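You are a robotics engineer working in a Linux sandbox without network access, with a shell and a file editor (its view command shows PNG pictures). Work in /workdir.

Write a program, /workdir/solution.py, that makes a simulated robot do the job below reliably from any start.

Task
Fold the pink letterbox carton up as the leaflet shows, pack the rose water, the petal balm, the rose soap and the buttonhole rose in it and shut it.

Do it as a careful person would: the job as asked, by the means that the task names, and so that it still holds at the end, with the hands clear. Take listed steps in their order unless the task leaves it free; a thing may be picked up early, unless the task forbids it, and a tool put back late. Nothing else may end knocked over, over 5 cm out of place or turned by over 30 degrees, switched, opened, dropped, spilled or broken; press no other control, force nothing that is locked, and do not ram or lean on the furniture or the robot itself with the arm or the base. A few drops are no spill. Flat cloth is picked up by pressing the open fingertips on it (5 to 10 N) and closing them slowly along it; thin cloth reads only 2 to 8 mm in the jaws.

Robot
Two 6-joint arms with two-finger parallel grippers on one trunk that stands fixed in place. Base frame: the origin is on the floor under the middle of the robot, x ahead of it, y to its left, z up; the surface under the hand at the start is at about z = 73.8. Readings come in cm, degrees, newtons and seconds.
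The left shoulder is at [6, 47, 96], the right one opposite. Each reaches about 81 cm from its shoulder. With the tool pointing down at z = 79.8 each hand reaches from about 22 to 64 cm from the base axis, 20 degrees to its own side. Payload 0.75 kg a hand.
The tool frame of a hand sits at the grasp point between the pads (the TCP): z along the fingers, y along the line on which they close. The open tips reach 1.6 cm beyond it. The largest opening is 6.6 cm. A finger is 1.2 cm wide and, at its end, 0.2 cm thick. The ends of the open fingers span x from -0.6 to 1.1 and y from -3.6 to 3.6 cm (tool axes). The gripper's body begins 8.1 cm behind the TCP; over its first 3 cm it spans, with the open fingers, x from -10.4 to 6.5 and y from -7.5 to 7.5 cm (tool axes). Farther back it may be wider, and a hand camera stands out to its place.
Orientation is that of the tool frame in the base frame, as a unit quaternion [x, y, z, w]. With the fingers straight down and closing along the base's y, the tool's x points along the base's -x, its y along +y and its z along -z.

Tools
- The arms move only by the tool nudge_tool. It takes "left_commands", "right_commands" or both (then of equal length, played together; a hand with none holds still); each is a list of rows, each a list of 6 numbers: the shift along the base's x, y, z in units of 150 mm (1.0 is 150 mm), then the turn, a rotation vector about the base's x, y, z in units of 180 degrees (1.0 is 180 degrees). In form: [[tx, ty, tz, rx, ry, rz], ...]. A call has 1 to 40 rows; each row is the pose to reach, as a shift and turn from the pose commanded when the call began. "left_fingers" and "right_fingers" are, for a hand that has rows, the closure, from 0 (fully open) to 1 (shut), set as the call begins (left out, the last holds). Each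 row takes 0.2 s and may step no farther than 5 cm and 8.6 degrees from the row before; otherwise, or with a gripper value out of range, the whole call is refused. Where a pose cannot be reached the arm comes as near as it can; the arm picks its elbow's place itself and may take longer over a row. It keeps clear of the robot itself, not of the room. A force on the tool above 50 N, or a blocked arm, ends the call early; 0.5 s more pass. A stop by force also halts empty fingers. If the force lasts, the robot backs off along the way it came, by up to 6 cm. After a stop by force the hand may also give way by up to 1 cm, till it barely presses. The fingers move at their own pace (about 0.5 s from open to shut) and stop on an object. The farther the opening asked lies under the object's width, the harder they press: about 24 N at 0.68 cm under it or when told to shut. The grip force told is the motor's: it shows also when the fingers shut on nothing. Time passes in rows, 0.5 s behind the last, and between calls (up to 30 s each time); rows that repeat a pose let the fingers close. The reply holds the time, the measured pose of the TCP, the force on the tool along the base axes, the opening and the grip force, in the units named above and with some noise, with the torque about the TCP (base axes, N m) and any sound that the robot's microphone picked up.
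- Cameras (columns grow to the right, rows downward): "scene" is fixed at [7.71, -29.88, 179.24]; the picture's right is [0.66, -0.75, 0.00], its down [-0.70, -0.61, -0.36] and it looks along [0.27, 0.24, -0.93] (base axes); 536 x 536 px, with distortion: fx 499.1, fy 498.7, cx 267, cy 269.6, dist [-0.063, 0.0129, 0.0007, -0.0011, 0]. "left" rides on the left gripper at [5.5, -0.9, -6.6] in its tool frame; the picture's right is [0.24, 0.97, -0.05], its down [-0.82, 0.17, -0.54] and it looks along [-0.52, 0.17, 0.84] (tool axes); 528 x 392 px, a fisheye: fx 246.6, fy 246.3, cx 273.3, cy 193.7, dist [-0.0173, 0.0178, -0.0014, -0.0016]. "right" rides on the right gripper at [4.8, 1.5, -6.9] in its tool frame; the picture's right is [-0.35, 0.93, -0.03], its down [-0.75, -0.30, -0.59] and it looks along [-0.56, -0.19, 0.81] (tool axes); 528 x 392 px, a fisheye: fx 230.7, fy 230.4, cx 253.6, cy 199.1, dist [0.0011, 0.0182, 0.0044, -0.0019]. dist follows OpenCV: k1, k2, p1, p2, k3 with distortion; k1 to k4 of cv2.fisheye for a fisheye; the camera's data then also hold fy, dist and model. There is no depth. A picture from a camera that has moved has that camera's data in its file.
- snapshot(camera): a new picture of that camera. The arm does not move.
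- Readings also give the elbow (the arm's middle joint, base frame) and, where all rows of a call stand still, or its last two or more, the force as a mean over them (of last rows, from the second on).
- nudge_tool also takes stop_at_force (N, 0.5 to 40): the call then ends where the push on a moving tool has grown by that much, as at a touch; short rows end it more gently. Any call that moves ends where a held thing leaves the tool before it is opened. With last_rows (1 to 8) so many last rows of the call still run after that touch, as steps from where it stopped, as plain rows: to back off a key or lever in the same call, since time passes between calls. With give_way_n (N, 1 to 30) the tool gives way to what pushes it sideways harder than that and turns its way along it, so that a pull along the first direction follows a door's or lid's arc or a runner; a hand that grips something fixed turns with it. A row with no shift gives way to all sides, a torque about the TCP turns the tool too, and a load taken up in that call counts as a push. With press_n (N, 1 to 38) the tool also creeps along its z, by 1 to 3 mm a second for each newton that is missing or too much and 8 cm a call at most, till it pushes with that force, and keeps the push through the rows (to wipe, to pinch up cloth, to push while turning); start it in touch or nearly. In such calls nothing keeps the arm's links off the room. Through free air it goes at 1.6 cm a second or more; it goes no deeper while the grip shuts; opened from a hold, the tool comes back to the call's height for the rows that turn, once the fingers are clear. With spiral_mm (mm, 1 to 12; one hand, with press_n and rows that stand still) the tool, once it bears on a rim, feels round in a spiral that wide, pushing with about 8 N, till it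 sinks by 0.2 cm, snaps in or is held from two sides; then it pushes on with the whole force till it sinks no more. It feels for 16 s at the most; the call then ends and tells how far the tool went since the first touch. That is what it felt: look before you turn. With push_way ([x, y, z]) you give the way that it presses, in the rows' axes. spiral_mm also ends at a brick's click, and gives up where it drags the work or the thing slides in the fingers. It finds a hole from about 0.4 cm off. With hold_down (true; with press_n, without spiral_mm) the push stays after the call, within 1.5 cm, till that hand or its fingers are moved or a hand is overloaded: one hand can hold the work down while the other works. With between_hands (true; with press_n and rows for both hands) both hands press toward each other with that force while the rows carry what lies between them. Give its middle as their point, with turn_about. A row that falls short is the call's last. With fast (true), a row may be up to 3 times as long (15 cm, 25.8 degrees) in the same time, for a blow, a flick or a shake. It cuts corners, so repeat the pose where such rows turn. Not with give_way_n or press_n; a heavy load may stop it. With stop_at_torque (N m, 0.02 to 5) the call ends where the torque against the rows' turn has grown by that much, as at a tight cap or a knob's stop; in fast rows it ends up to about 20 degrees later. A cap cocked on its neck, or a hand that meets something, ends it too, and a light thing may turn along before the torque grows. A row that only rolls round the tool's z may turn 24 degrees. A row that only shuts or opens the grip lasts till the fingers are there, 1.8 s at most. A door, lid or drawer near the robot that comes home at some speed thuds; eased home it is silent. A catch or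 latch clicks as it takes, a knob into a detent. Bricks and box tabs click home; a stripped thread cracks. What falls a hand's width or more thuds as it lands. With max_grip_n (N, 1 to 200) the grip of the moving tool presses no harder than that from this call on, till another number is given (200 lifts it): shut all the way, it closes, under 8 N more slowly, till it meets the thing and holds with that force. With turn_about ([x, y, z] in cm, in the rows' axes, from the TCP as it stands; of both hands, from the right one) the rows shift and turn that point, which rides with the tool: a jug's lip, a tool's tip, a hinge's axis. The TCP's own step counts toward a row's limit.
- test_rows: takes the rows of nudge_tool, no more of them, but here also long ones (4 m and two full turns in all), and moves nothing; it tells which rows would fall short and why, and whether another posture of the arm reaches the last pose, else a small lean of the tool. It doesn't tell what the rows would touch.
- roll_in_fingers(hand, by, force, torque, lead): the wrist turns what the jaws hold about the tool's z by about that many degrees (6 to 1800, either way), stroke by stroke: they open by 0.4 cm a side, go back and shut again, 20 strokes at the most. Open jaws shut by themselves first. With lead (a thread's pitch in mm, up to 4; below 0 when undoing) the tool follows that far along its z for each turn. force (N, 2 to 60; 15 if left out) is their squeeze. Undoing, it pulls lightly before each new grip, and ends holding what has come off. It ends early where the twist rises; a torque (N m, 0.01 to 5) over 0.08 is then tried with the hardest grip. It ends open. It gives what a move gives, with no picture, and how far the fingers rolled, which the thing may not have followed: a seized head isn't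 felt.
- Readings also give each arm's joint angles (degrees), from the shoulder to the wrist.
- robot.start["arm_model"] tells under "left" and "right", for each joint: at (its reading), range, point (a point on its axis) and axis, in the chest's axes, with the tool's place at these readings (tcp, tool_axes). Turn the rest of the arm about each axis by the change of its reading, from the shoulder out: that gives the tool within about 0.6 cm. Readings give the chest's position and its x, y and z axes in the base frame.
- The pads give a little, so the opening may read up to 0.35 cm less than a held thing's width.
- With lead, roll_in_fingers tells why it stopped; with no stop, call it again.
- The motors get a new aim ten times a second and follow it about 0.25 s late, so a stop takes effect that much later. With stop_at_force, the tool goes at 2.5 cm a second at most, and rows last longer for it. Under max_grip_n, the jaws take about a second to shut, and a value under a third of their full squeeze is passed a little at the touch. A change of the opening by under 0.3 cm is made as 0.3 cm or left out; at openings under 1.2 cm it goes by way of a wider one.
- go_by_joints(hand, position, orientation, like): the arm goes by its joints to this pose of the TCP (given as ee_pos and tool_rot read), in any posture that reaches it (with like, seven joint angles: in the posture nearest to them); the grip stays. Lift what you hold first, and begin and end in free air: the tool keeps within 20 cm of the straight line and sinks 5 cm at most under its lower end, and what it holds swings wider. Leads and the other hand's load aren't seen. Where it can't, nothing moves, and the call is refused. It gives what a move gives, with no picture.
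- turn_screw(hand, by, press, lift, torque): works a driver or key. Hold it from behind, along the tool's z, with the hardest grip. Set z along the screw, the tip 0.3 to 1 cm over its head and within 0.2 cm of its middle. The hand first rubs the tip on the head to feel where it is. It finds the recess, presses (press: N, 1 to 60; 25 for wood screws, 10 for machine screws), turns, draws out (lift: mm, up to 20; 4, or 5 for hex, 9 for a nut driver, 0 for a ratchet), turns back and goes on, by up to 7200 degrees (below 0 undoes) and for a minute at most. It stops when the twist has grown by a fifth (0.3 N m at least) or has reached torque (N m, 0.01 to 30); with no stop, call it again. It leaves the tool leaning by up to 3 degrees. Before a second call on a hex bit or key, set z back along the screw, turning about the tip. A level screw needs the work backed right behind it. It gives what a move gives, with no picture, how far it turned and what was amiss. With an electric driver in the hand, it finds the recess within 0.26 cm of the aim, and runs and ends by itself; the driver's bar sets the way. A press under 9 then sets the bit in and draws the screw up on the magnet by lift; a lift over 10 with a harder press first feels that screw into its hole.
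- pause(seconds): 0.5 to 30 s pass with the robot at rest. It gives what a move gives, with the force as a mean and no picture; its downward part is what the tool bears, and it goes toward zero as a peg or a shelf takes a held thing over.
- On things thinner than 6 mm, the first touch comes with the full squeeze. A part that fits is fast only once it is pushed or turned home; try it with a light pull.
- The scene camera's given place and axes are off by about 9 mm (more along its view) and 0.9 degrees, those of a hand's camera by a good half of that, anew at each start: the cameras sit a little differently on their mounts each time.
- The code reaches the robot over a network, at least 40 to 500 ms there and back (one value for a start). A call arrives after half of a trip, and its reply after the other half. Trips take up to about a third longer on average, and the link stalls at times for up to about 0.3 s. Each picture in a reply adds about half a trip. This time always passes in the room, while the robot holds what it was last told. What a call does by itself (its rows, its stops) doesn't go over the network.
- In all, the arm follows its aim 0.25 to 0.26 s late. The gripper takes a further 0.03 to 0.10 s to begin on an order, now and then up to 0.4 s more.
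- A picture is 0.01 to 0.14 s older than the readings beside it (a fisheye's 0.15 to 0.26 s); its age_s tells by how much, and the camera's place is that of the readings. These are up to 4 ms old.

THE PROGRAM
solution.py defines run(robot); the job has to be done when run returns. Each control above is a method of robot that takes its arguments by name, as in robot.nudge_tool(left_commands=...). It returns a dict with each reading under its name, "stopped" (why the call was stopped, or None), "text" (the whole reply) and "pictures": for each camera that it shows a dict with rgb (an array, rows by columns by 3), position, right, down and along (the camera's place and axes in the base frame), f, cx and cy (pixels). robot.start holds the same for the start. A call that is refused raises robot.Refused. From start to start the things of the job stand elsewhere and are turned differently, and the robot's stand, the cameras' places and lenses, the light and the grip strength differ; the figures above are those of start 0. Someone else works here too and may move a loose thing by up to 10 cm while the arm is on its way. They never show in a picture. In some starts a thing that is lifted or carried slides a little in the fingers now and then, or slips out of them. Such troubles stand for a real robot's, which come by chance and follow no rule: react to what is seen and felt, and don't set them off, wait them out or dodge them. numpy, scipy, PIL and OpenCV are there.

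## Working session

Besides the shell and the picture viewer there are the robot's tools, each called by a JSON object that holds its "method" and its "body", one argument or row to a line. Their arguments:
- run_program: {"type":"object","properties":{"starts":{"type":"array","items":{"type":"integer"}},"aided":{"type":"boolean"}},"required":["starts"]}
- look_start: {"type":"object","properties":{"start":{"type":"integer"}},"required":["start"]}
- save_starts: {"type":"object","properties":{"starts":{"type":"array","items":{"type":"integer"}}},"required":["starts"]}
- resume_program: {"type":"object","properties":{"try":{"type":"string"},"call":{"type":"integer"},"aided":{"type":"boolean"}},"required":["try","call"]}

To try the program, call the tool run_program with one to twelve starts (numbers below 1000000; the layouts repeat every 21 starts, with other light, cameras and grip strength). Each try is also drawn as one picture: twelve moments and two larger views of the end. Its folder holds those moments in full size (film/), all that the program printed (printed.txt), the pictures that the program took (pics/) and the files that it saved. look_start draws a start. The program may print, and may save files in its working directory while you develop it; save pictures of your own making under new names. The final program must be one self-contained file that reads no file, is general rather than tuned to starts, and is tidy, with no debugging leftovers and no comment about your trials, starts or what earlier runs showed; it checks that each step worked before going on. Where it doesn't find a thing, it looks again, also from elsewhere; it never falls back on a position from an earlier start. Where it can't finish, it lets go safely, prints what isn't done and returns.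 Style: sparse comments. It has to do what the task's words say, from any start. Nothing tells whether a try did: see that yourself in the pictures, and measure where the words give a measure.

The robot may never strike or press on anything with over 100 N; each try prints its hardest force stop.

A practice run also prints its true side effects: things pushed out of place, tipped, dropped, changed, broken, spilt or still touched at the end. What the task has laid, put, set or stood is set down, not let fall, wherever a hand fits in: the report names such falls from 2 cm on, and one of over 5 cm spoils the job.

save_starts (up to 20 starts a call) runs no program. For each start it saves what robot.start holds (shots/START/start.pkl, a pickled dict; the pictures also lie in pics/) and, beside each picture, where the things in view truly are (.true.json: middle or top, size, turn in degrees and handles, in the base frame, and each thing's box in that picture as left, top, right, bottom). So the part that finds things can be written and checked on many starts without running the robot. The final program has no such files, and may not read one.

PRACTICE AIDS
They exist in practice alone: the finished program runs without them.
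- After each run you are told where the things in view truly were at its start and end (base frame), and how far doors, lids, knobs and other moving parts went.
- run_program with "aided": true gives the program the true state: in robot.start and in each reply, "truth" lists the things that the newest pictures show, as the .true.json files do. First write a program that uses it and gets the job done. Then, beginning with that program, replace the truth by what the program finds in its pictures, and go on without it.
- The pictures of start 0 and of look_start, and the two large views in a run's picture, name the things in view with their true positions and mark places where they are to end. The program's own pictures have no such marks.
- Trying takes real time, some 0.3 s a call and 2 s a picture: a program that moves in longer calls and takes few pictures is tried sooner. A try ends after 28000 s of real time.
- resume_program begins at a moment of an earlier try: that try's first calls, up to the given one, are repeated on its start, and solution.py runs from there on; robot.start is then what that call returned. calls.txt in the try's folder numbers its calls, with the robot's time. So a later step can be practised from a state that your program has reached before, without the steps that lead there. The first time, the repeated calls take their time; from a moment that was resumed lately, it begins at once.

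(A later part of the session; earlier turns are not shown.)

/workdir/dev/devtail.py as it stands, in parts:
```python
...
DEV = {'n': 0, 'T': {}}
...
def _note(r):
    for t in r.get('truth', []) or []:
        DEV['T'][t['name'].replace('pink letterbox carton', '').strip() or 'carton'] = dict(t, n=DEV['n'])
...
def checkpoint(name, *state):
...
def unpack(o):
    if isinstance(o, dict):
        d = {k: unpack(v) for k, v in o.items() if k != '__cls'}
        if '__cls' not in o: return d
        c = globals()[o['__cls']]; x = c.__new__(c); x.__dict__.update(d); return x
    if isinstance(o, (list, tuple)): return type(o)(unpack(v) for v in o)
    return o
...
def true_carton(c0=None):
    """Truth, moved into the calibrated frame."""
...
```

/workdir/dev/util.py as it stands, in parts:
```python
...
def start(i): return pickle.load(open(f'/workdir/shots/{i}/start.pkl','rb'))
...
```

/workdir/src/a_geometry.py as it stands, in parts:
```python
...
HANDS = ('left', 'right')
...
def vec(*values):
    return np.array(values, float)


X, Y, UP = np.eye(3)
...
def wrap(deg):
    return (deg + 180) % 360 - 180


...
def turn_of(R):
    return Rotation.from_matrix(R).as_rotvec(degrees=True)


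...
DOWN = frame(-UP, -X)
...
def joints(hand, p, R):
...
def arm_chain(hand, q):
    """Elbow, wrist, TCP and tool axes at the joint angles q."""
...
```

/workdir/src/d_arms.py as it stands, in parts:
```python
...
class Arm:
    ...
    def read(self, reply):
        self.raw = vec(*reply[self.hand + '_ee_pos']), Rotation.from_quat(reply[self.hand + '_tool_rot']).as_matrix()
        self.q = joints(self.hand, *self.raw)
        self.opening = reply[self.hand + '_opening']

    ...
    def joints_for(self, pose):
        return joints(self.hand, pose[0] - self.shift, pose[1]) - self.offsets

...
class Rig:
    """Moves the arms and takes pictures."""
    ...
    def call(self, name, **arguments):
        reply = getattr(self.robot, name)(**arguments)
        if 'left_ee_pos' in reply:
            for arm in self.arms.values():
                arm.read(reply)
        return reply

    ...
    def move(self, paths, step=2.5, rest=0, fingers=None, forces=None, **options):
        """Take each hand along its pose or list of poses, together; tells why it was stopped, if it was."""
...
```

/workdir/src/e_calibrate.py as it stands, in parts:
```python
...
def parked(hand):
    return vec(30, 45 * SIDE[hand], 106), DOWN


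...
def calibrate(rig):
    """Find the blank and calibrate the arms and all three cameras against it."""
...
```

```bash
cd /workdir && cat src/d_arms.py src/e_calibrate.py
```

```text
# ---------------------------------------------------------------- the arms

STIFFNESS = vec(43, 265, 227, 10.4, 37, 10.4)
TIP = vec(0.27, 0, 1.6)


def tip_at(point, R, side=0.0):
    """TCP pose that puts the fingertips' middle, or a point that far to its side, on a point."""
    return point - R @ (TIP + side * Y), R


class Arm:
    """One arm: its calibration and the state of the friction compensation. Poses are true poses of the TCP."""

    def __init__(self, hand, reply):
        self.hand = hand
        self.offsets, self.shift, self.mount = np.zeros(6), np.zeros(3), np.zeros(6)
        self.band = vec(0.16, 1.25, 0.45, 0.15, 0.25, 0.35)
        self.force = np.zeros(3)
        self.going, self.bias = np.zeros(6), np.zeros(6)
        self.read(reply)
        self.sent = (self.raw[0], DOWN if np.linalg.norm(turn_of(self.raw[1] @ DOWN.T)) < 5 else self.raw[1])
        self.aim = self.pose

    def read(self, reply):
        self.raw = vec(*reply[self.hand + '_ee_pos']), Rotation.from_quat(reply[self.hand + '_tool_rot']).as_matrix()
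        self.q = joints(self.hand, *self.raw)
        self.opening = reply[self.hand + '_opening']

    @property
    def pose(self):
        _, _, p, R = arm_chain(self.hand, self.q + self.offsets)
        return p + self.shift, R

    def joints_for(self, pose):
        return joints(self.hand, pose[0] - self.shift, pose[1]) - self.offsets

    def give(self, q, force):
        """How far the joints yield when the fingertips push with a force."""
        at = arm_chain(self.hand, q)[2]
        levers = np.array([arm_chain(self.hand, q + 0.1 * e)[2] - at for e in np.eye(6)]) / np.radians(0.1) / 100
        return np.degrees(levers @ force / STIFFNESS)

    def commands(self, poses, force):
        """Poses to send so that the soft, sticky joints follow the given ones and end pushing with the force."""
        out, q0 = [], self.joints_for(self.aim)
        for k, pose in enumerate(poses):
            q = self.joints_for(pose)
            self.going = np.clip(self.going + wrap(q - q0) / 0.12, -1, 1)
            push = self.force + (force - self.force) * min(1, (k + 1) / min(3, len(poses)))
            lead = self.band * self.going + self.bias + (self.give(q, push) if push.any() else 0)
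            out.append(arm_chain(self.hand, q + lead)[2:])
            q0 = q
        self.aim, self.force = poses[-1], force
        return out

    def route(self, goal, height):
        """Poses that rise to a height, cross over while the wrist turns within its range, and come down on the goal."""
        ends = [(np.r_[p[:2], max(p[2], height)], R) for p, R in (self.aim, goal)]
        a, b = (self.joints_for(pose) for pose in ends)
        n = 1 + int(abs(b - a).max() / 30)
        turns = [arm_chain(self.hand, a + (b - a) * k / n + self.offsets)[3] for k in range(1, n)]
        return [ends[0]] + [(ends[0][0] + (ends[1][0] - ends[0][0]) * (k + 1) / n, R) for k, R in enumerate(turns)] + [ends[1], goal]

    def tip(self, side=0.0):
        p, R = self.pose
        return p + R @ (TIP + side * Y)

    def true_view(self, view):
        """The hand camera's picture with its calibrated place."""
        (p0, R0), (p, R) = self.raw, self.pose
        return view.moved(p + R @ self.mount[:3] - p0, turn_of(R @ turn(self.mount[3:]) @ R0.T), p0)


class Rig:
    """Moves the arms and takes pictures."""

    def __init__(self, robot):
        self.robot = robot
        self.arms = {hand: Arm(hand, robot.start) for hand in HANDS}
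        self.heard = ''

    def call(self, name, **arguments):
        reply = getattr(self.robot, name)(**arguments)
        if 'left_ee_pos' in reply:
            for arm in self.arms.values():
                arm.read(reply)
        return reply

    def picture(self, camera):
        return View(self.call('snapshot', camera=camera)['pictures'][camera])

    def move(self, paths, step=2.5, rest=0, fingers=None, forces=None, **options):
        """Take each hand along its pose or list of poses, together; tells why it was stopped, if it was."""
        paths = {hand: path if isinstance(path, list) else [path] for hand, path in paths.items()}
        rows = {hand: [self.arms[hand].aim] for hand in paths}
        for k in range(max(map(len, paths.values()))):
            legs = {hand: (rows[hand][-1], path[min(k, len(path) - 1)]) for hand, path in paths.items()}
            n = max(1, *(int(np.ceil(max(np.linalg.norm(b[0] - a[0]) / step, np.linalg.norm(turn_of(b[1] @ a[1].T)) / 6)))
                         for a, b in legs.values()))
            for hand, (a, b) in legs.items():
                rows[hand] += [between(a, b, (i + 1) / n) for i in range(n)]
        wanted = {hand: self.arms[hand].commands(r[1:] + r[-1:] * rest, (forces or {}).get(hand, np.zeros(3)))
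                  for hand, r in rows.items()}
        for hand, closure in (fingers or {}).items():
            options[hand + '_fingers'] = float(closure)
        return self.send(wanted, **options)

    def send(self, wanted, **options):
        rows = {hand: [self.arms[hand].sent] for hand in wanted}
        for poses in zip(*wanted.values()):
            legs = {hand: (rows[hand][-1], within_reach(hand, pose)) for hand, pose in zip(wanted, poses)}
            n = max(1, *(int(np.ceil(max(np.linalg.norm(b[0] - a[0]) / 4.8, np.linalg.norm(turn_of(b[1] @ a[1].T)) / 8.2)))
                         for a, b in legs.values()))
            for hand, (a, b) in legs.items():
                rows[hand] += [between(a, b, (i + 1) / n) for i in range(n)]
        done, total = 0, len(rows[hand]) - 1
        while done < total:
            n = min(40, total - done)
            while any(np.linalg.norm(turn_of(R @ r[done][1].T)) > 100 for r in rows.values() for _, R in r[done:done + n + 1]):
                n -= 1
            for hand, r in rows.items():
                p0, R0 = r[done]
                options[hand + '_commands'] = [np.r_[(p - p0) / 15, turn_of(R @ R0.T) / 180].tolist() for p, R in r[done + 1:done + n + 1]]
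                self.arms[hand].sent = r[done + n]
            reply = self.call('nudge_tool', **options)
            short = re.search(r'\(row (\d+): (.*?); short by ([\d.]+) cm', ' '.join(str(v) for k, v in reply.items() if 'out of reach' in k))
            if reply['stopped'] or short:
                for hand, r in rows.items():
                    arm = self.arms[hand]
                    arm.sent, arm.aim, arm.bias, arm.going = arm.raw, arm.pose, np.zeros(6), np.zeros(6)
                    if not reply['stopped']:
                        a, b = r[done + int(short[1]) - 1], r[done + int(short[1])]
                        missing = float(short[3]) * any(k.startswith(hand + ' hand out') for k in reply)
                        arm.sent = between(b, a, min(1, missing / (np.linalg.norm(b[0] - a[0]) + 1e-6)))
                return reply['stopped'] or short[2]
            done += n
        return None

    def settle(self, *hands, within=0.2, tries=3, most=3.0):
        """Correct the commands until the hands stand where they were aimed; tells whether they do."""
        for attempt in range(tries + 1):
            off = [self.arms[h] for h in hands if np.linalg.norm(self.arms[h].pose[0] - self.arms[h].aim[0]) > within]
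            if not off or attempt == tries:
                return not off
            for arm in off:
                error = wrap(arm.joints_for((arm.aim[0], arm.pose[1]) if attempt else arm.aim) - arm.q)
                arm.going = np.where(abs(error) > 0.1, np.sign(error), arm.going)
                arm.bias = np.clip(arm.bias + 0.9 * error, -most, most)
            self.move({arm.hand: arm.aim for arm in off})


def within_reach(hand, pose):
    p, R = pose
    wrist = p - 19.97 * R[:, 2] - shoulder(hand)
    return p - wrist * max(0.0, 1 - REACH / np.linalg.norm(wrist)), R


# ---------------------------------------------------------------- calibration

def hand_axes(hand, p, z, roll=0):
    """Tool axes with the fingers along z; at roll 0 the hand camera is on the shoulder's side."""
    return frame(z, rot(UP, roll) @ ((shoulder(hand) - p) * [1, 1, 0]))


def parked(hand):
    return vec(30, 45 * SIDE[hand], 106), DOWN


def survey_poses(hand, carton):
    middle = carton.at(0, 6, 0)
    for ahead, aside, height, out, across, roll in (
            (-2, 10, 22, 10, 0, 0), (-8, 10, 13, -10, 20, 60), (2, 8, 12, 15, 25, 110), (-6, -4, 12, 38, 5, 70),
            (4, 0, 13, 40, -15, 10), (-8, -2, 11, 30, -25, -50), (0, 6, 12, 25, -20, -110), (2, 16, 13, -5, -15, -70),
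            (-8, 6, 10, 20, 15, -40), (-4, 12, 9, 5, -25, 30)):
        p = middle + vec(ahead, aside * SIDE[hand], height)
        p[0] = max(p[0], 32)
        way = unit((p - shoulder(hand)) * [1, 1, 0])
        R = hand_axes(hand, p, rot(way, across * SIDE[hand]) @ lean(way, out), roll * SIDE[hand])
        yield p - way * max(0, stretch(hand, p, R) - 57), R


def solve_calibration(rig, blank, sights):
    """Fit both arms' offsets, their cameras' mounts and the blank's place to the camera poses seen against the blank."""
    def apply(x):
        for k, arm in enumerate(rig.arms.values()):
            arm.offsets, arm.shift, arm.mount = np.split(x[4 + 15 * k:19 + 15 * k], [6, 9])
        return Carton(blank.origin + x[:3], blank.yaw + x[3])

    def misses(x):
        carton, rows = apply(x), []
        for hand, q, tool_p, tool_R, weight in sights:
            arm = rig.arms[hand]
            _, _, p, R = arm_chain(hand, q + arm.offsets)
            shift = p + arm.shift + R @ arm.mount[:3] - carton.at(*tool_p)
            rows.append(weight @ np.r_[shift, turn_of(R @ turn(arm.mount[3:]) @ (carton.R @ tool_R).T)])
        return np.r_[np.concatenate(rows), x / spread]

    spread = np.r_[[5] * 4, ([0.5, 0.5, 0.5, 3, 3, 3] + [0.4] * 3 + [0.7] * 3 + [0.5] * 3) * 2]
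    fit = least_squares(misses, np.zeros(34), loss='soft_l1')
    print(fit.x[:4], fit.x[4:19], fit.x[19:], np.linalg.norm(fit.fun[:-34].reshape(-1, 6), axis=1).round(1), sep='\n')  # dev
    return apply(fit.x)


def calibrate(rig):
    """Find the blank and calibrate the arms and all three cameras against it."""
    rig.move({hand: [(arm.aim[0] * [1, 1, 0] + 104 * UP, DOWN), parked(hand)] for hand, arm in rig.arms.items()}, step=4)
    scene = rig.picture('scene')
    score, blank = find_blank(scene, 74.2)
    if score < 0.25:
        raise Failed('the flat carton is not to be seen')
    x, _, _ = fit_camera(scene, blank, blank.origin, spans=(8, 8, 5, 3, 3))
    scene = scene.moved(x[:3], x[3:], blank.origin)
    sights, carton = [], blank
    for hand, arm in rig.arms.items():
        lags = []
        for k, pose in enumerate(survey_poses(hand, blank)):
            rig.move({hand: pose}, step=4, rest=1)
            lags.append(arm.raw[0] - arm_chain(hand, arm.joints_for(pose))[2])
            view = rig.picture(hand)
            guess = arm.true_view(view)
            R = guess.R @ view.R.T
            start = np.r_[guess.p - R @ (view.p - arm.raw[0]) - arm.raw[0], turn_of(R)]
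            x, information, support = fit_camera(view, carton, arm.raw[0], start)
            for nudge in np.r_[np.eye(6)[:2], -np.eye(6)[:2]] * 2.5:
                if support < 0.7:
                    x, information, support = max((x, information, support), fit_camera(view, carton, arm.raw[0], start + nudge),
                                                  key=lambda fit: fit[2])
            DEV.setdefault('cal', []).append((hand, view, arm.raw, arm.sent, arm.going.copy(), x, support, arm.opening))  # dev
            if support > 0.6:
                weight = np.linalg.cholesky(np.linalg.inv(np.linalg.inv(information) + np.diag(np.repeat([0.06, 0.15], 3) ** 2))).T
                sights.append((hand, arm.q, carton.local(arm.raw[0] + x[:3]), carton.R.T @ turn(x[3:]) @ arm.raw[1], weight))
            if sights and k in (0, 2, 5, 9):
                carton = solve_calibration(rig, blank, sights)
        arm.sent = arm.sent[0] + np.mean(lags, 0), arm.sent[1]
        rig.move({hand: parked(hand)}, step=4)
    rig.scene = scene.moved(carton.origin - blank.origin, UP * (carton.yaw - blank.yaw), blank.origin)
    return carton
```

```bash
cd /workdir && cat dev/devtail.py dev/exp_side.py dev/lib.py build.sh
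```

```text
import pickle, os, time, glob
np.set_printoptions(precision=2, suppress=True, linewidth=170)
DEV = {'n': 0, 'T': {}}
_call = Rig.call
def _note(r):
    for t in r.get('truth', []) or []:
        DEV['T'][t['name'].replace('pink letterbox carton', '').strip() or 'carton'] = dict(t, n=DEV['n'])
def _devcall(self, name, **kw):
    r = _call(self, name, **kw)
    DEV['n'] += 1; _note(r)
    if 'left_ee_pos' in r: DEV['last'] = {k: v for k, v in r.items() if k not in ('truth', 'pictures')}
    if 'left_ee_pos' in r: pickle.dump((DEV['n'], name, DEV['last'], {h: (a.sent, a.aim, a.pose) for h, a in self.arms.items()}, {k: v for k, v in DEV['T'].items() if v['n'] == DEV['n']}), open('log.pkl', 'ab'))
    extra = {k: r[k] for k in r if not k.endswith(('ee_pos','tool_rot','ft_force','moment','opening','finger_force','joint angles','elbow',"tool's z of",'chest position','chest axes')) and 'mean' not in k and k not in ('stopped', 'text', 'time_s', 'truth', 'pictures', 'taken', 'stops so far')}
    extra.update({k: r[k] for k in r if 'short' in k})
    if extra: print('  !!', DEV['n'], extra)
    if r['stopped']: print('  STOP', DEV['n'], r['stopped'])
    return r
Rig.call = _devcall
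TN = {'front wall': 'front', 'wall top': 'top', 'inner wall': 'inner', 'back wall': 'back', 'lid': 'lid', 'lid flap': 'flap'}
for _w, _s in (('right', '+'), ('left', '-')):
    TN.update({_w + ' side': 'side' + _s, _w + ' front ear': 'front ear' + _s, _w + ' back ear': 'back ear' + _s, _w + ' lid wing': 'wing' + _s})
def true_angles():
    return {TN[k]: t['now'] for k, t in DEV['T'].items() if k in TN}
def tr(*names):
    T = DEV['T']
    if 'carton' not in T: return ''
    c = T['carton']
    return f"[{DEV['n']}] c{c['centre']} y{c['yaw']:.0f} t{c['tilt']} " + ' '.join(f"{TN[k]}={t['now']:.1f}{'' if t['n'] == DEV['n'] else '?'}" for k, t in sorted(T.items()) if k in TN and ((not names and abs(t['now']) > 1.5) or TN[k] in names))
def checkpoint(name, *state):
    rig = state[0]; robot, rig.robot = rig.robot, None
    def pack(o):
        if isinstance(o, dict): return {k: pack(v) for k, v in o.items()}
        if isinstance(o, (list, tuple)): return type(o)(pack(v) for v in o)
        if type(o).__name__ in globals() and hasattr(o, '__dict__'): return {'__cls': type(o).__name__, **pack(o.__dict__)}
        return o
    pickle.dump(pack((DEV, state)), open(f'ck_{name}.pkl', 'wb')); rig.robot = robot
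    DEV.pop('cal', None)
    print('CHECKPOINT', name, 'call', DEV['n'])
def unpack(o):
    if isinstance(o, dict):
        d = {k: unpack(v) for k, v in o.items() if k != '__cls'}
        if '__cls' not in o: return d
        c = globals()[o['__cls']]; x = c.__new__(c); x.__dict__.update(d); return x
    if isinstance(o, (list, tuple)): return type(o)(unpack(v) for v in o)
    return o
def restore(robot, run, name):
    d, state = unpack(pickle.load(open(glob.glob(f'/workdir/runs/{run:03d}_*/ck_{name}.pkl')[0], 'rb')))
    DEV.update(d); state[0].robot = robot
    if robot is not None: DEV.pop('cal', None); _note(robot.start)
    return state
def st(rig, c, h, *names):
    a = rig.arms[h]
    print(f"{h[0]} tip{c.local(a.tip()).round(1)} e{((a.pose[0] - a.aim[0]) @ c.R).round(1)} F{(vec(*DEV['last'][h + '_ft_force']) @ c.R).round(0)} o{a.opening}", tr(*names))
def true_carton(c0=None):
    """Truth, moved into the calibrated frame."""
    T = DEV['T']; t = T['carton']
    def pose():
        yaw = t['yaw']; ang = true_angles(); m = Carton((*t['centre'][:2], 0), yaw, ang)
        A, B = [m.origin[:2]], [t['centre'][:2]]
        piv = {'front': (0, -8.15), 'back': (0, 8.15), 'side+': (10.15, 0), 'side-': (-10.15, 0), 'lid': (0, 13.45), 'flap': (0, 28.7), 'top': (0, -13.5), 'inner': (0, -14.2)}
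        for k, v in T.items():
            if TN.get(k) in piv and v['n'] == t['n'] and (TN[k] in ('front', 'back', 'side+', 'side-') or abs(v['pivot'][2] - t['centre'][2]) < 0.5):
                A.append(m.on(TN[k], *piv[TN[k]])[:2]); B.append(v['pivot'][:2])
        A, B = np.array(A), np.array(B); a, b = A - A.mean(0), B - B.mean(0)
        d = np.clip(np.degrees((a[:, 0] * b[:, 1] - a[:, 1] * b[:, 0]).sum() / ((a * a).sum() + 30)), -.5, .5)
        return np.r_[B.mean(0) + rot(UP, d)[:2, :2] @ a[0], 0], yaw + d
    o, yaw = pose()
    if 'ref' not in DEV: DEV['ref'] = (c0.origin - o, wrap(c0.yaw - yaw))
    return Carton(o + DEV['ref'][0], yaw + DEV['ref'][1], true_angles())
def felt(arm):
    """Horizontal push from the waist and wrist joint errors."""
    q = arm.q; e = np.radians(wrap(joints(arm.hand, *arm.sent) - q)) * STIFFNESS
    tip = lambda q: arm_chain(arm.hand, q)[2] + arm_chain(arm.hand, q)[3] @ TIP
    J = np.array([tip(q + 0.1 * k) - tip(q) for k in np.eye(6)]) / np.radians(0.1) / 100
    w = 1 / (np.radians(arm.band) * STIFFNESS + 0.1); w[5] = 0
    return np.linalg.lstsq(J * w[:, None], e * w, rcond=None)[0]
def hold(rig,hand,p,way,deg,f=20):
    R=frame(lean(way,deg),way)
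    rig.move({hand:rig.arms[hand].route(tip_at(p+3*UP,R),90)},fingers={hand:0})
    rig.move({hand:tip_at(p+0.9*UP,R)},step=0.5); rig.settle(hand)
    rig.move({hand:tip_at(p+0.3*UP,R)},step=0.2,forces={hand:-f*UP})
def pry(rig,hand,name,edge,inward,crease,beta,push,angles):
    c=true_carton(); A=rig.arms[hand]
    w=c.way(*inward); e=c.at(*edge,0)
    x=np.cross(w,UP); x=x*np.sign(x@(shoulder(hand)-e))
    R=frame(lean(w,beta)*cos(20)-x*sin(20),-x); s=-3.3*np.sign(R[:,1]@w)
    T=lambda p:tip_at(p+0.15*UP,R,s)
    def show(tag):
        d=A.tip(s)-true_carton().on(name,*edge,-0.14)
        print(f'  {tag} d{(d@c.R).round(2)} F{(vec(*DEV["last"][hand+"_ft_force"])@c.R).round(0)} h{true_carton().local(rig.arms["right"].tip()).round(1)}',tr()); return d[2]
    rig.move({hand:A.route(T(e-.6*w+3*UP),90)},fingers={hand:0})
    rig.move({hand:T(e-.6*w+0.6*UP)},step=0.5); rig.settle(hand); show('free')
    rig.move({hand:T(e-.6*w)},step=0.3,forces={hand:-4*UP}); show('down')
    rig.move({hand:T(e)},step=0.3,forces={hand:-4*UP+push*w}); show('touch')
    for a in angles:
        rig.move({hand:T(e+w*crease*(1-cos(a))+crease*sin(a)*UP)},step=0.4,rest=1,forces={hand:push*w})
        if show(f'lift{a}')>1: return None
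    return T,show
def run(robot):
    rig,c=restore(robot,25,'held')
    L,Rr='left','right'; A=rig.arms[L]
    #hold(rig,Rr,c.at(-6,1,0),c.way(0,-1),22,20); st(rig,c,Rr); print(felt(rig.arms[Rr])@c.R)
    #checkpoint('held',rig,c)
    r=pry(rig,L,'side+',(15.45,-2),(-1,0),5.3,14,6,(6,10,14,18,22,26,30,36,44,52))
    if not r: return
    T,show=r
    def P(a,r=4.3): return c.folded({'side+':a}).on('side+',10.15+r,-2,-0.14)
    c=true_carton()
    rig.move({L:[T(P(70,4.5)),T(P(90)),T(P(105)),T(P(120))]},step=0.5); show(120)
    for a,f in ((130,5),(140,10),(150,15),(155,20)):
        rig.move({L:T(P(a))},rest=3,forces={L:c.way(-3,0,-f)}); show(a)
    rig.call('pause',seconds=6); show('w')
    rig.move({L:[T(P(b)) for b in (140,120,100,80)]+[T(P(80)+c.way(2,0))]},step=1); show('off')
import glob as _g
for _f in sorted(_g.glob('/workdir/src/*.py')): exec(compile(open(_f).read(),_f,'exec'))
from util import loadpic,truths,start,save,grid,lastrun,pickle,json,glob,os
def overlay(view,carton,scale=1,col=(0,255,0)):
    im=cv2.resize(view.rgb.astype(np.uint8),None,fx=scale,fy=scale,interpolation=cv2.INTER_CUBIC)
    for p in (view.project(carton.edges()[0])+0.5)*scale-0.5:
        if abs(p).max()<5000: cv2.circle(im,(int(round(p[0])),int(round(p[1]))),0 if scale==1 else 1,col,-1)
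    return im
exec(open('/workdir/dev/devtail.py').read())

def log(run):
    f=open(glob.glob(f'/workdir/runs/{run:03d}_*/log.pkl')[0] if isinstance(run,int) else f'/workdir/runs/{run}/log.pkl','rb'); out=[]
    while True:
        try: out.append(pickle.load(f))
        except EOFError: return out
#!/bin/bash
cd /workdir; cat src/*.py dev/devtail.py dev/exp.py > solution.py; python3 -m py_compile solution.py
```

```bash
cd /workdir && cat src/c_blank.py dev/util.py dev/exp.py; ls runs | tail -20; ls v | head -80; cat shots/14/pics/*scene*.true.json | head -c 5000
```

```text
# ---------------------------------------------------------------- finding the flat blank

def robot_mask(view):
    """Where the picture shows the black robot or nothing."""
    red = cv2.blur(view.rgb[..., 0], (3, 3))
    dark = (red < 0.3 * np.percentile(red, 97)).astype(np.uint8)
    size = 11 if view.fisheye else 5
    return cv2.dilate(cv2.morphologyEx(dark, cv2.MORPH_OPEN, np.ones((size, size))), np.ones((size - 2, size - 2)))


def find_blank(view, table):
    """Coarse pose of the blank, by matching its outline with a top view of the table."""
    xs, ys = np.arange(-10, 100, 0.5), np.arange(-85, 85, 0.5)
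    ground = np.stack([*np.meshgrid(xs, ys), np.full((len(ys), len(xs)), table)], -1)
    pixels = view.project(ground)
    top = np.log(sample(cv2.GaussianBlur(view.rgb, (0, 0), 1), pixels) + 12)
    seen = cv2.erode(1 - sample(robot_mask(view), pixels, 1, True), np.ones((7, 7)))
    tone = cv2.GaussianBlur(top @ np.float32([1, -2, 1.6]), (0, 0), 1)
    slope = np.dstack([cv2.Sobel(tone, cv2.CV_32F, 1, 0), cv2.Sobel(tone, cv2.CV_32F, 0, 1)])
    slope *= (seen / np.maximum(np.linalg.norm(slope, axis=2), 0.6))[..., None]
    best = (-1, None)
    for yaw in range(0, 360, 2):
        R = rot(UP, yaw)
        cell = np.round(2 * EDGE_AT[~EDGE_CREASE] @ R.T).astype(int) + 72
        pattern = np.zeros((145, 145, 2), np.float32)
        np.add.at(pattern, (cell[:, 1], cell[:, 0]), -(EDGE_OUT[~EDGE_CREASE] @ R.T)[:, :2])
        _, score, _, (i, j) = cv2.minMaxLoc(cv2.matchTemplate(slope, pattern, cv2.TM_CCORR) / len(cell))
        if score > best[0]:
            best = (score, Carton((xs[i + 72], ys[j + 72], table), yaw))
    return best


def fit_camera(view, carton, about, start=np.zeros(6), spans=(30, 30, 20, 12, 8, 5, 3, 3)):
    """Shift and turn of the camera that lay the flat blank's outline on the picture, its information and its support."""
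    tone = cv2.GaussianBlur(view.rgb @ np.float32([0.3, 0, 0.7]), (0, 0), 0.7)
    mask = robot_mask(view)
    P, N, _ = (a[~EDGE_CREASE] for a in carton.edges())
    prior = np.diag(np.repeat([1.5, 4.0], 3) ** -2.0)
    x = start.copy()
    for span in spans:
        cam = view.moved(x[:3], x[3:], about)
        Q = P + UP * HALF * np.where(((cam.p - P) * N).sum(1) > 0, -1, 1)[:, None]
        uv = cam.project(Q)
        n = (cam.project(Q + 0.05 * np.cross(UP, N)) - uv)[:, ::-1] * [1, -1]
        n /= np.linalg.norm(n, axis=1, keepdims=True) + 1e-9
        n *= np.sign(((cam.project(Q + 0.05 * N) - uv) * n).sum(1))[:, None]
        s = np.arange(-span - 1, span + 1.01, 0.5)
        line = uv[:, None] + s[:, None] * n[:, None]
        profile, hidden = sample(tone, line), sample(mask, line, 1, True) > 0
        drop = (profile[:, :-4] - profile[:, 4:]) * ~(hidden[:, :-4] | hidden[:, 4:])
        k = (drop * np.exp(-0.5 * (s[2:-2] / span) ** 2)).argmax(1).clip(1, len(s) - 6)
        a, b, c = (drop[np.arange(len(k)), k + j] for j in (-1, 0, 1))
        found = uv + n * (s[k + 2] + 0.5 * np.clip(0.5 * (a - c) / np.minimum(a - 2 * b + c, -1e-3), -1, 1))[:, None]
        ok = b > 0.07 * np.percentile(tone, 97)

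        def miss(x):
            return ((view.moved(x[:3], x[3:], about).project(Q[ok]) - found[ok]) * n[ok]).sum(1)

        for _ in range(3):
            r = miss(x)
            J = np.stack([(miss(x + 1e-3 * e) - r) / 1e-3 for e in np.eye(6)], 1)
            w = 1 / (max(0.6, span / 5) ** 2 + r * r)
            information = J.T @ (J * w[:, None]) + prior
            x = x - np.linalg.solve(information, J.T @ (w * r) + prior @ x)
    visible = ~hidden[:, len(s) // 2]
    return x, information, (abs(miss(x)) < 1.5).sum() / max(visible.sum(), 100)


import numpy as np, cv2, json, pickle, glob, os
from scipy.spatial.transform import Rotation as Rot
np.set_printoptions(precision=2, suppress=True, linewidth=170)
def loadpic(path):
    d=json.load(open(path[:-4]+'.json'))
    for k in('position','right','down','along','dist'): d[k]=np.array(d[k],float)
    d['rgb']=cv2.imread(path)[:,:,::-1].copy()
    return d
def proj(pic,P):
    R=np.array([pic['right'],pic['down'],pic['along']])
    c=(P-pic['position'])@R.T
    d=pic['dist']
    if pic['model']=='fisheye':
        r=np.hypot(c[...,0],c[...,1])+1e-9; t=np.arctan2(r,c[...,2]); t2=t*t
        s=t*(1+t2*(d[0]+t2*(d[1]+t2*(d[2]+t2*d[3]))))/r
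        x,y=c[...,0]*s,c[...,1]*s
    else:
        a,b=c[...,0]/c[...,2],c[...,1]/c[...,2]; r2=a*a+b*b
        k=1+r2*(d[0]+r2*(d[1]+r2*d[4]))
        x=a*k+2*d[2]*a*b+d[3]*(r2+2*a*a); y=b*k+d[2]*(r2+2*b*b)+2*d[3]*a*b
    return np.stack([pic['f']*x+pic['cx'],pic['fy']*y+pic['cy']],-1)
def truths(i):
    T={}
    for c in ['scene','left','right']:
        for t in json.load(open(f'/workdir/shots/{i}/pics/000_{c}.true.json'))['things']: T[t['name']]=t
    return T
def start(i): return pickle.load(open(f'/workdir/shots/{i}/start.pkl','rb'))
def save(name,rgb): cv2.imwrite('/workdir/v/'+name+'.png',np.ascontiguousarray(rgb[:,:,::-1]))
def grid(ims,n):
    h=max(i.shape[0] for i in ims); w=max(i.shape[1] for i in ims)
    ims=[np.pad(i,((0,h-i.shape[0]),(0,w-i.shape[1]),(0,0))) for i in ims]
    while len(ims)%n: ims.append(np.zeros_like(ims[0]))
    return np.vstack([np.hstack(ims[k:k+n]) for k in range(0,len(ims),n)])
def lastrun(k=-1): return sorted(glob.glob('/workdir/runs/*'),key=lambda s:int(os.path.basename(s).split('_')[0]))[k]
def run(robot):
    rig,c=restore(robot,7,'cal'); true_carton(c)
    L='left'; A=rig.arms[L]
    p=vec(52,22,c.origin[2]); R=hand_axes(L,p,-UP); rad=-R[:,0]; tan=np.cross(UP,rad)
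    rig.move({L:A.route(tip_at(p+2*UP,R),90)},fingers={L:1})
    print(A.pose[0]-A.aim[0])
    rig.move({L:tip_at(p+0.5*UP,R)},step=0.5); rig.settle(L); print(A.bias)
    def raw(d):
        rig.send({L:[(base[0]+d,base[1])]*3}); r=DEV['last']
        B=np.array([rad,tan,UP]); k=[k for k in r if 'left' in k and 'mean' in k]
        print(B@d,B@(A.raw[0]-p0),B@turn_of(A.raw[1]@base[1].T),(B@vec(*r[k[0]])).round(1) if k else '',B@vec(*r['left_moment']))
    base=A.sent; p0=A.raw[0]
    for d in (0*UP,-.5*UP,-UP,-1.5*UP,-2*UP): raw(d)
    for d in (.5*tan,tan,1.5*tan,0*tan,-tan,0*tan,.5*rad,0*rad,-.5*rad,-rad,0*rad,2*tan,3*tan,4*tan,5*tan,6*tan): raw(d-2*UP)
    raw(6*tan+3*UP)
010_start14
011_start14
012_start14
013_start14
014_start14
015_start14
016_start14
017_start14
018_start14
019_start14
020_start14
021_start14
022_start14
023_start14
024_start14
025_start14
026_start14
027_start14
028_start14
029_start14
a.png
b.png
m0.png
m12.png
m6.png
rect.png
s0.png
{"time_s": 0.0, "things": [{"name": "pink letterbox carton", "centre": [42.5, 0.4, 74.3], "size": [20.3, 16.3, 0.3], "yaw": -178.0, "tilt": 0, "foot_top_z": [74.2, 74.5], "box": [208, 240, 288, 331]}, {"name": "rose water", "centre": [43.6, 39.8, 75.5], "size": [7.7, 3.4, 2.7], "yaw": 146.0, "tilt": 0, "foot_top_z": [74.2, 76.9], "box": [79, 290, 104, 323]}, {"name": "pink letterbox carton inside", "top": [42.5, 0.3, 74.5], "size": [17.6, 12.6], "yaw": -178.0}, {"name": "petal balm", "centre": [62.7, 25.8, 75.4], "size": [5.1, 5.1, 2.4], "yaw": -16.0, "tilt": 0, "foot_top_z": [74.2, 76.6], "box": [126, 214, 148, 236]}, {"name": "rose soap", "centre": [39.6, -45.1, 75.3], "size": [6.0, 3.9, 2.1], "yaw": 66.0, "tilt": 0, "foot_top_z": [74.2, 76.3], "box": [414, 253, 440, 273]}, {"name": "buttonhole rose", "centre": [39.2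, -37.1, 76.2], "size": [4.0, 11.8, 4.5], "yaw": 78.0, "tilt": 105, "foot_top_z": [73.4, 78.9], "box": [386, 246, 408, 278]}, {"name": "pink letterbox carton right front ear", "centre": [29.3, 10.7, 74.3], "handles": [[29.6, 13.0, 74.3]], "moves": "turns", "axis": [1.0, 0.04, 0.0], "pivot": [29.3, 7.8, 74.3], "now": -0.0, "shut_open": [90.0, 0.0], "box": [200, 332, 228, 355]}, {"name": "pink letterbox carton front wall", "centre": [42.1, 11.2, 74.3], "moves": "turns", "axis": [1.0, 0.04, 0.0], "pivot": [42.2, 8.6, 74.3], "now": -0.0, "shut_open": [90.0, 0.0], "box": [193, 252, 223, 336]}, {"name": "pink letterbox carton wall top", "centre": [42.0, 14.2, 74.3], "moves": "turns", "axis": [1.0, 0.04, 0.0], "pivot": [42.0, 13.9, 74.3], "now": -0.0, "shut_open": [90.0, 0.0]}, {"name": "pink letterbox carton right side", "centre": [29.7, 0.0, 74.3], "moves": "turns", "axis": [-0.04, 1.0, 0.0], "pivot": [32.3, 0.1, 74.3], "now": 0.0, "shut_open": [90.0, 0.0], "box": [224, 317, 291, 352]}, {"name": "pink letterbox carton inner wall", "centre": [41.9, 17.2, 74.3], "handles": [[41.8, 19.0, 74.3]], "moves": "turns", "axis": [1.0, 0.04, 0.0], "pivot": [42.0, 14.6, 74.3], "now": -0.0, "shut_open": [90.0, 0.0], "box": [166, 262, 199, 338]}, {"name": "pink letterbox carton right back ear", "centre": [30.1, -10.8, 74.3], "handles": [[30.6, -13.0, 74.3]], "moves": "turns", "axis": [-1.0, -0.04, 0.0], "pivot": [29.9, -7.8, 74.3], "now": 0.0, "shut_open": [90.0, 0.0], "box": [287, 313, 314, 337]}, {"name": "pink letterbox carton right lid wing", "centre": [31.5, -21.4, 74.3], "handles": [[29.9, -22.7, 74.3]], "moves": "turns", "axis": [-0.04, 1.0, 0.0], "pivot": [33.5, -21.0, 74.3], "now": 0.0, "shut_open": [90.0, 0.0], "box": [319, 308, 364, 324]}, {"name": "pink letterbox carton back wall",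 "centre": [42.9, -10.4, 74.3], "moves": "turns", "axis": [-1.0, -0.04, 0.0], "pivot": [42.8, -7.7, 74.3], "now": -0.0, "shut_open": [90.0, 0.0], "box": [270, 236, 304, 317]}, {"name": "pink letterbox carton lid", "centre": [43.2, -20.7, 74.3], "moves": "turns", "axis": [-1.0, -0.04, 0.0], "pivot": [42.9, -13.0, 74.3], "now": 0.0, "shut_open": [90.0, 0.0], "box": [291, 231, 357, 298]}, {"name": "pink letterbox carton left front ear", "centre": [54.9, 11.6, 74.3], "handles": [[53.7, 13.9, 74.3]], "moves": "turns", "axis": [1.0, 0.04, 0.0], "pivot": [55.1, 8.7, 74.3], "now": -0.0, "shut_open": [90.0, 0.0], "box": [195, 234, 209, 254]}]}
```

View /workdir/start0/pics/000_scene.png

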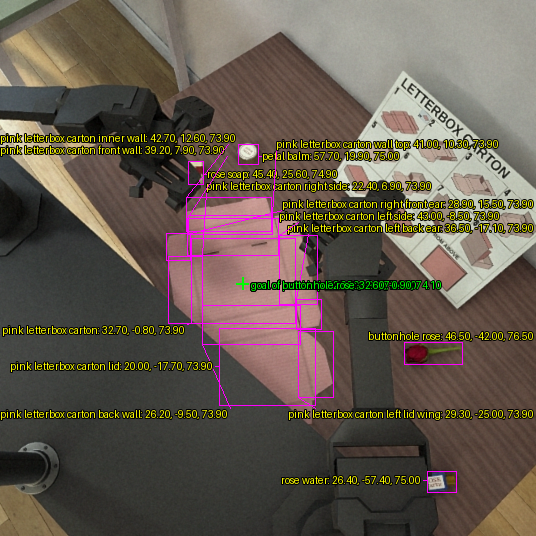

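```bash
cd /workdir && cat > /tmp/b.py <<'E'
import sys; sys.path.insert(0,'/workdir/dev'); from lib import *
d,state=unpack(pickle.load(open(glob.glob('/workdir/runs/007_*/ck_cal.pkl')[0],'rb')))
s=start(14)
for h in HANDS: print(s[h+'_ee_pos'],s[h+'_tool_rot'],s[h+'_joint angles'])
for hand,view,raw,sent,going,x,sup,op in d['cal']:
    print(hand[0],raw[0]-sent[0],'base',turn_of(raw[1]@sent[1].T),'tool',turn_of(sent[1].T@raw[1]),'dq',wrap(joints(hand,*raw)-joints(hand,*sent))+going*state[0].arms[hand].band,going)
E
python3 /tmp/b.py; cat runs/007_start14/calls.txt | head -8; cat runs/007_start14/printed.txt | head -20
```

```text
[34.28, 8.96, 104.03] [0.0, 1.0, 0.005, -0.003] [53.3, 24.4, 0.0, 59.5, 0.0, 96.8, 53.3]
[31.37, -16.49, 106.19] [-0.001, 1.0, -0.005, -0.004] [50.3, 7.8, 0.0, 79.9, 0.0, 93.1, 50.1]
l [-0.03  0.51  0.25] base [0.3  0.83 0.52] tool [ 0.37  0.75 -0.59] dq [ 0.3   0.8  -0.21 -0.48  1.21  0.29] [-1.    1.   -1.   -0.25  1.    1.  ]
l [-0.16  0.33  0.37] base [ 0.23  0.29 -0.39] tool [-0.18  0.15  0.49] dq [-0.13  0.21  0.83  0.09  0.23  0.1 ] [-1.  1. -1.  1.  1. -1.]
l [-0.51  0.44  0.19] base [ 1.04  0.34 -0.19] tool [-0.64 -0.64  0.64] dq [-0.11  0.19  1.16  0.35  0.28 -0.25] [ 1.  1. -1.  1. -1. -1.]
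l [-0.16  0.65  0.06] base [1.05 0.11 0.66] tool [-1.13 -0.47 -0.23] dq [-0.26  0.25  0.92  1.29  0.45 -1.24] [-1.  1. -1. -1. -1.  1.]
l [-0.4   0.27 -0.05] base [0.29 0.6  0.03] tool [-0.04  0.56 -0.35] dq [ 0.1   0.43  1.   -0.42  0.23  0.36] [ 1.  1. -1. -1.  1.  1.]
l [-0.12  0.58 -0.43] base [ 1.11  1.38 -0.22] tool [ 1.49  0.52 -0.83] dq [ 0.27  0.61 -0.15  0.29  1.76 -0.08] [-1.    0.42 -1.    1.    1.    1.  ]
l [-0.51  0.39 -2.14] base [ 2.69  2.56 -0.62] tool [ 3.31 -1.55 -0.88] dq [ 0.13  1.11 -0.7   1.27  2.26 -0.84] [ 1.   -1.    1.    1.   -0.53  1.  ]
l [-0.36  0.21  0.33] base [ 0.43  1.23 -0.23] tool [ 1.32 -0.05 -0.12] dq [ 0.24  1.18 -0.77 -0.2   1.92 -0.51] [ 1.  1. -1.  1.  1. -1.]
l [0.   0.26 0.78] base [-0.13  0.93 -0.16] tool [ 0.91 -0.28 -0.06] dq [ 0.33  0.14  0.6  -1.71  0.62  1.58] [-1.  1.  1.  1. -1. -1.]
l [-0.08  0.11  0.64] base [-0.42 -0.35 -0.12] tool [ 0.24 -0.35  0.37] dq [ 0.22  0.13  1.3  -0.29  0.13 -0.  ] [ 1.  1.  1. -1.  1. -1.]
r [-0.34 -0.37  0.1 ] base [-0.39  0.92 -0.41] tool [-0.24  0.95  0.45] dq [-0.03  0.86 -0.15  0.19  0.8  -0.2 ] [ 1.    1.   -1.   -0.67 -1.   -1.  ]
r [-0.25 -0.4   0.3 ] base [-0.04  0.26  0.47] tool [ 0.    0.05 -0.54] dq [ 0.11  0.19  0.77 -0.13  0.09 -0.19] [ 1.  1. -1. -1.  1.  1.]
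r [-0.57 -0.39  0.11] base [-1.01  0.41 -0.01] tool [ 0.54 -0.8  -0.52] dq [ 0.19  0.57  0.56 -0.28  0.61  0.36] [-1.  1. -1. -1. -1.  1.]
r [ 0.09 -0.26  0.48] base [-0.01 -0.38 -0.63] tool [-0.03 -0.64  0.36] dq [ 0.14  0.45  0.85 -1.56  0.16  1.59] [ 1.  1.  1.  1. -1. -1.]
r [-0.49 -0.28 -0.06] base [-0.35  0.48  0.13] tool [0.1  0.59 0.08] dq [-0.09  0.59  0.64 -0.03  0.41 -0.17] [-1.  1. -1.  1.  1. -1.]
r [-0.13 -0.41 -1.37] base [-1.22  1.96 -0.34] tool [-1.6   0.72  1.54] dq [-0.24  0.37  0.32 -0.33  0.99  0.3 ] [ 1. -1.  1. -1.  1. -1.]
r [-0.8  -0.4  -1.84] base [-1.94  2.89  0.63] tool [-3.01 -1.67  0.79] dq [-0.1   0.64 -0.44 -1.2   1.61  0.56] [-1.   -1.   -1.   -1.    0.32 -1.  ]
r [-0.42 -0.11  0.16] base [0.16 1.01 0.45] tool [-1.05 -0.2  -0.32] dq [-0.26  1.01 -0.13  0.26  1.19 -0.18] [-1.  1. -1. -1.  1.  1.]
r [ 0.08 -0.08  0.7 ] base [0.22 0.53 0.06] tool [-0.53 -0.2   0.05] dq [-0.27  0.28  0.16  1.75  0.58 -1.9 ] [ 1.  1.  1. -1. -1.  1.]
r [-0.37 -0.16  0.36] base [-0.29  0.22  0.46] tool [ 0.32  0.41 -0.26] dq [-0.04  0.48  0.4  -0.28  0.85  0.54] [-1.    1.   -0.24  1.    1.    1.  ]
1 2.8 s nudge_tool
2 2.8 s snapshot
3 6.8 s nudge_tool
4 6.8 s snapshot
5 9.9 s nudge_tool
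6 10.0 s snapshot
7 13.3 s nudge_tool
8 13.3 s snapshot
CHECKPOINT cal call 45
r tip[-1.8  7.3  3.1] e[ 0.2  0.2 -0.2] F[-2. -2.  3.] o0.0 [46] c[42.5, 0.4, 74.3] y-178 t0 
l tip[17.1 -2.3  5.5] e[ 0.  -0.2  2.5] F[-0.  2.  4.] o0.0 [46] c[42.5, 0.4, 74.3] y-178 t0 
r tip[-1.7  7.3  0.9] e[ 0.3  0.3 -0.4] F[7. 7. 4.] o0.0 [47] c[42.5, 0.4, 74.3] y-178 t0 
l tip[17.1 -2.3  3.5] e[ 0.1 -0.2  2.5] F[-0.  2.  4.] o0.0 [47] c[42.5, 0.4, 74.3] y-178 t0 
r tip[-2.1  6.9  1.4] e[-0.1 -0.   0.1] F[-7. -5. -6.] o0.0 [50] c[42.5, 0.4, 74.3] y-178 t0 
l tip[17.1 -2.   3.2] e[ 0.  -0.   2.2] F[-2.  8.  6.] o0.0 [50] c[42.5, 0.4, 74.3] y-178 t0 
r tip[-1.8  7.1  0.7] e[0.2 0.1 0.4] F[ 3.  3. 13.] o0.0 [51] c[42.5, 0.4, 74.3] y-178 t0 
l tip[17.1 -2.1  3.2] e[ 0.  -0.   3.2] F[-4.  7.  6.] o0.0 [51] c[42.5, 0.4, 74.3] y-178 t0 
l tip[14.5 -2.8  3.2] e[-1.1 -0.7  3.2] F[ 3. -7.  2.] o0.0 [52] c[42.5, 0.4, 74.3] y-178 t0 
l tip[14.2 -2.2  4.5] e[-1.3 -0.2  3.6] F[ 0. -2. -5.] o0.0 [53] c[42.5, 0.4, 74.3] y-178 t0 
l tip[14.  -2.1  5.3] e[-1.1 -0.   3.6] F[-0. -0. -6.] o0.0 [54] c[42.5, 0.4, 74.3] y-178 t0 
l tip[13.5 -2.   6.1] e[-1.2  0.1  3.6] F[ 1. -0. -6.] o0.0 [55] c[42.5, 0.4, 74.3] y-178 t0 
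l tip[12.3 -2.1  6.6] e[-1.3 -0.1  3.4] F[ 1. -1. -5.] o0.0 [56] c[42.5, 0.4, 74.3] y-178 t0 
l tip[11.2 -1.9  7.3] e[-1.4  0.1  3.6] F[-1. -2. -5.] o0.0 [57] c[42.5, 0.4, 74.3] y-178 t0 
l tip[10.3 -1.8  7.8] e[-1.3  0.2  3.8] F[ 1. -2. -4.] o0.0 [58] c[42.5, 0.5, 74.3] y-178 t0 
l tip[ 9.3 -2.3  7.6] e[-1.3 -0.2  3.4] F[ 6. -8. -0.] o0.0 [59] c[42.5, 0.5, 74.3] y-178 t0 
l tip[16.5 -1.7  8.6] e[-0.5  0.4  3.6] F[-3.  8. -4.] o0.0 [60] c[42.5, 0.5, 74.3] y-178 t0 
[61] c[42.5, 0.5, 74.3] y-178 t0 
[62] c[42.5, 0.5, 74.3] y-178 t0 
```

```bash
cd /workdir && python3 - <<'E'
import re
s=open('src/d_arms.py').read()
s=s.replace("STIFFNESS = vec(43, 265, 227, 10.4, 37, 10.4)","STIFFNESS = vec(147, 265, 300, 75, 117, 40)")
s=s.replace('''    def picture(self, camera):''','''    def go(self, hand, pose):
        """Go by the joints, which also makes the commanded pose known again."""
        arm = self.arms[hand]
        q = arm.joints_for(pose)
        p, R = arm_chain(hand, q)[2:]
        self.call('go_by_joints', hand=hand, position=p.tolist(), orientation=Rotation.from_matrix(R).as_quat().tolist())
        arm.sent, arm.aim, arm.bias, arm.going, arm.force = (p, R), pose, np.zeros(6), np.zeros(6), np.zeros(3)

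    def picture(self, camera):''')
open('src/d_arms.py','w').write(s)
s=open('src/e_calibrate.py').read()
s=s.replace('''    rig.move({hand: [(arm.aim[0] * [1, 1, 0] + 104 * UP, DOWN), parked(hand)] for hand, arm in rig.arms.items()}, step=4)
''','''    for hand in HANDS:
        rig.go(hand, parked(hand))
''')
s=s.replace("        arm.sent = arm.sent[0] + np.mean(lags, 0), arm.sent[1]\n","").replace("        lags = []\n","").replace("            lags.append(arm.raw[0] - arm_chain(hand, arm.joints_for(pose))[2])\n","")
open('src/e_calibrate.py','w').write(s)
E
cat > dev/exp.py <<'E'
def run(robot):
    rig=Rig(robot); _note(robot.start)
    c=calibrate(rig)
    for hand,view,raw,sent,going,x,sup,op in DEV['cal']:
        print(hand[0],raw[0]-sent[0],'dq',wrap(joints(hand,*raw)-joints(hand,*sent))+going*rig.arms[hand].band)
    rig.picture('scene'); true_carton(c)
    checkpoint('cal',rig,c)
E
./build.sh
```

```text
(no output)
```

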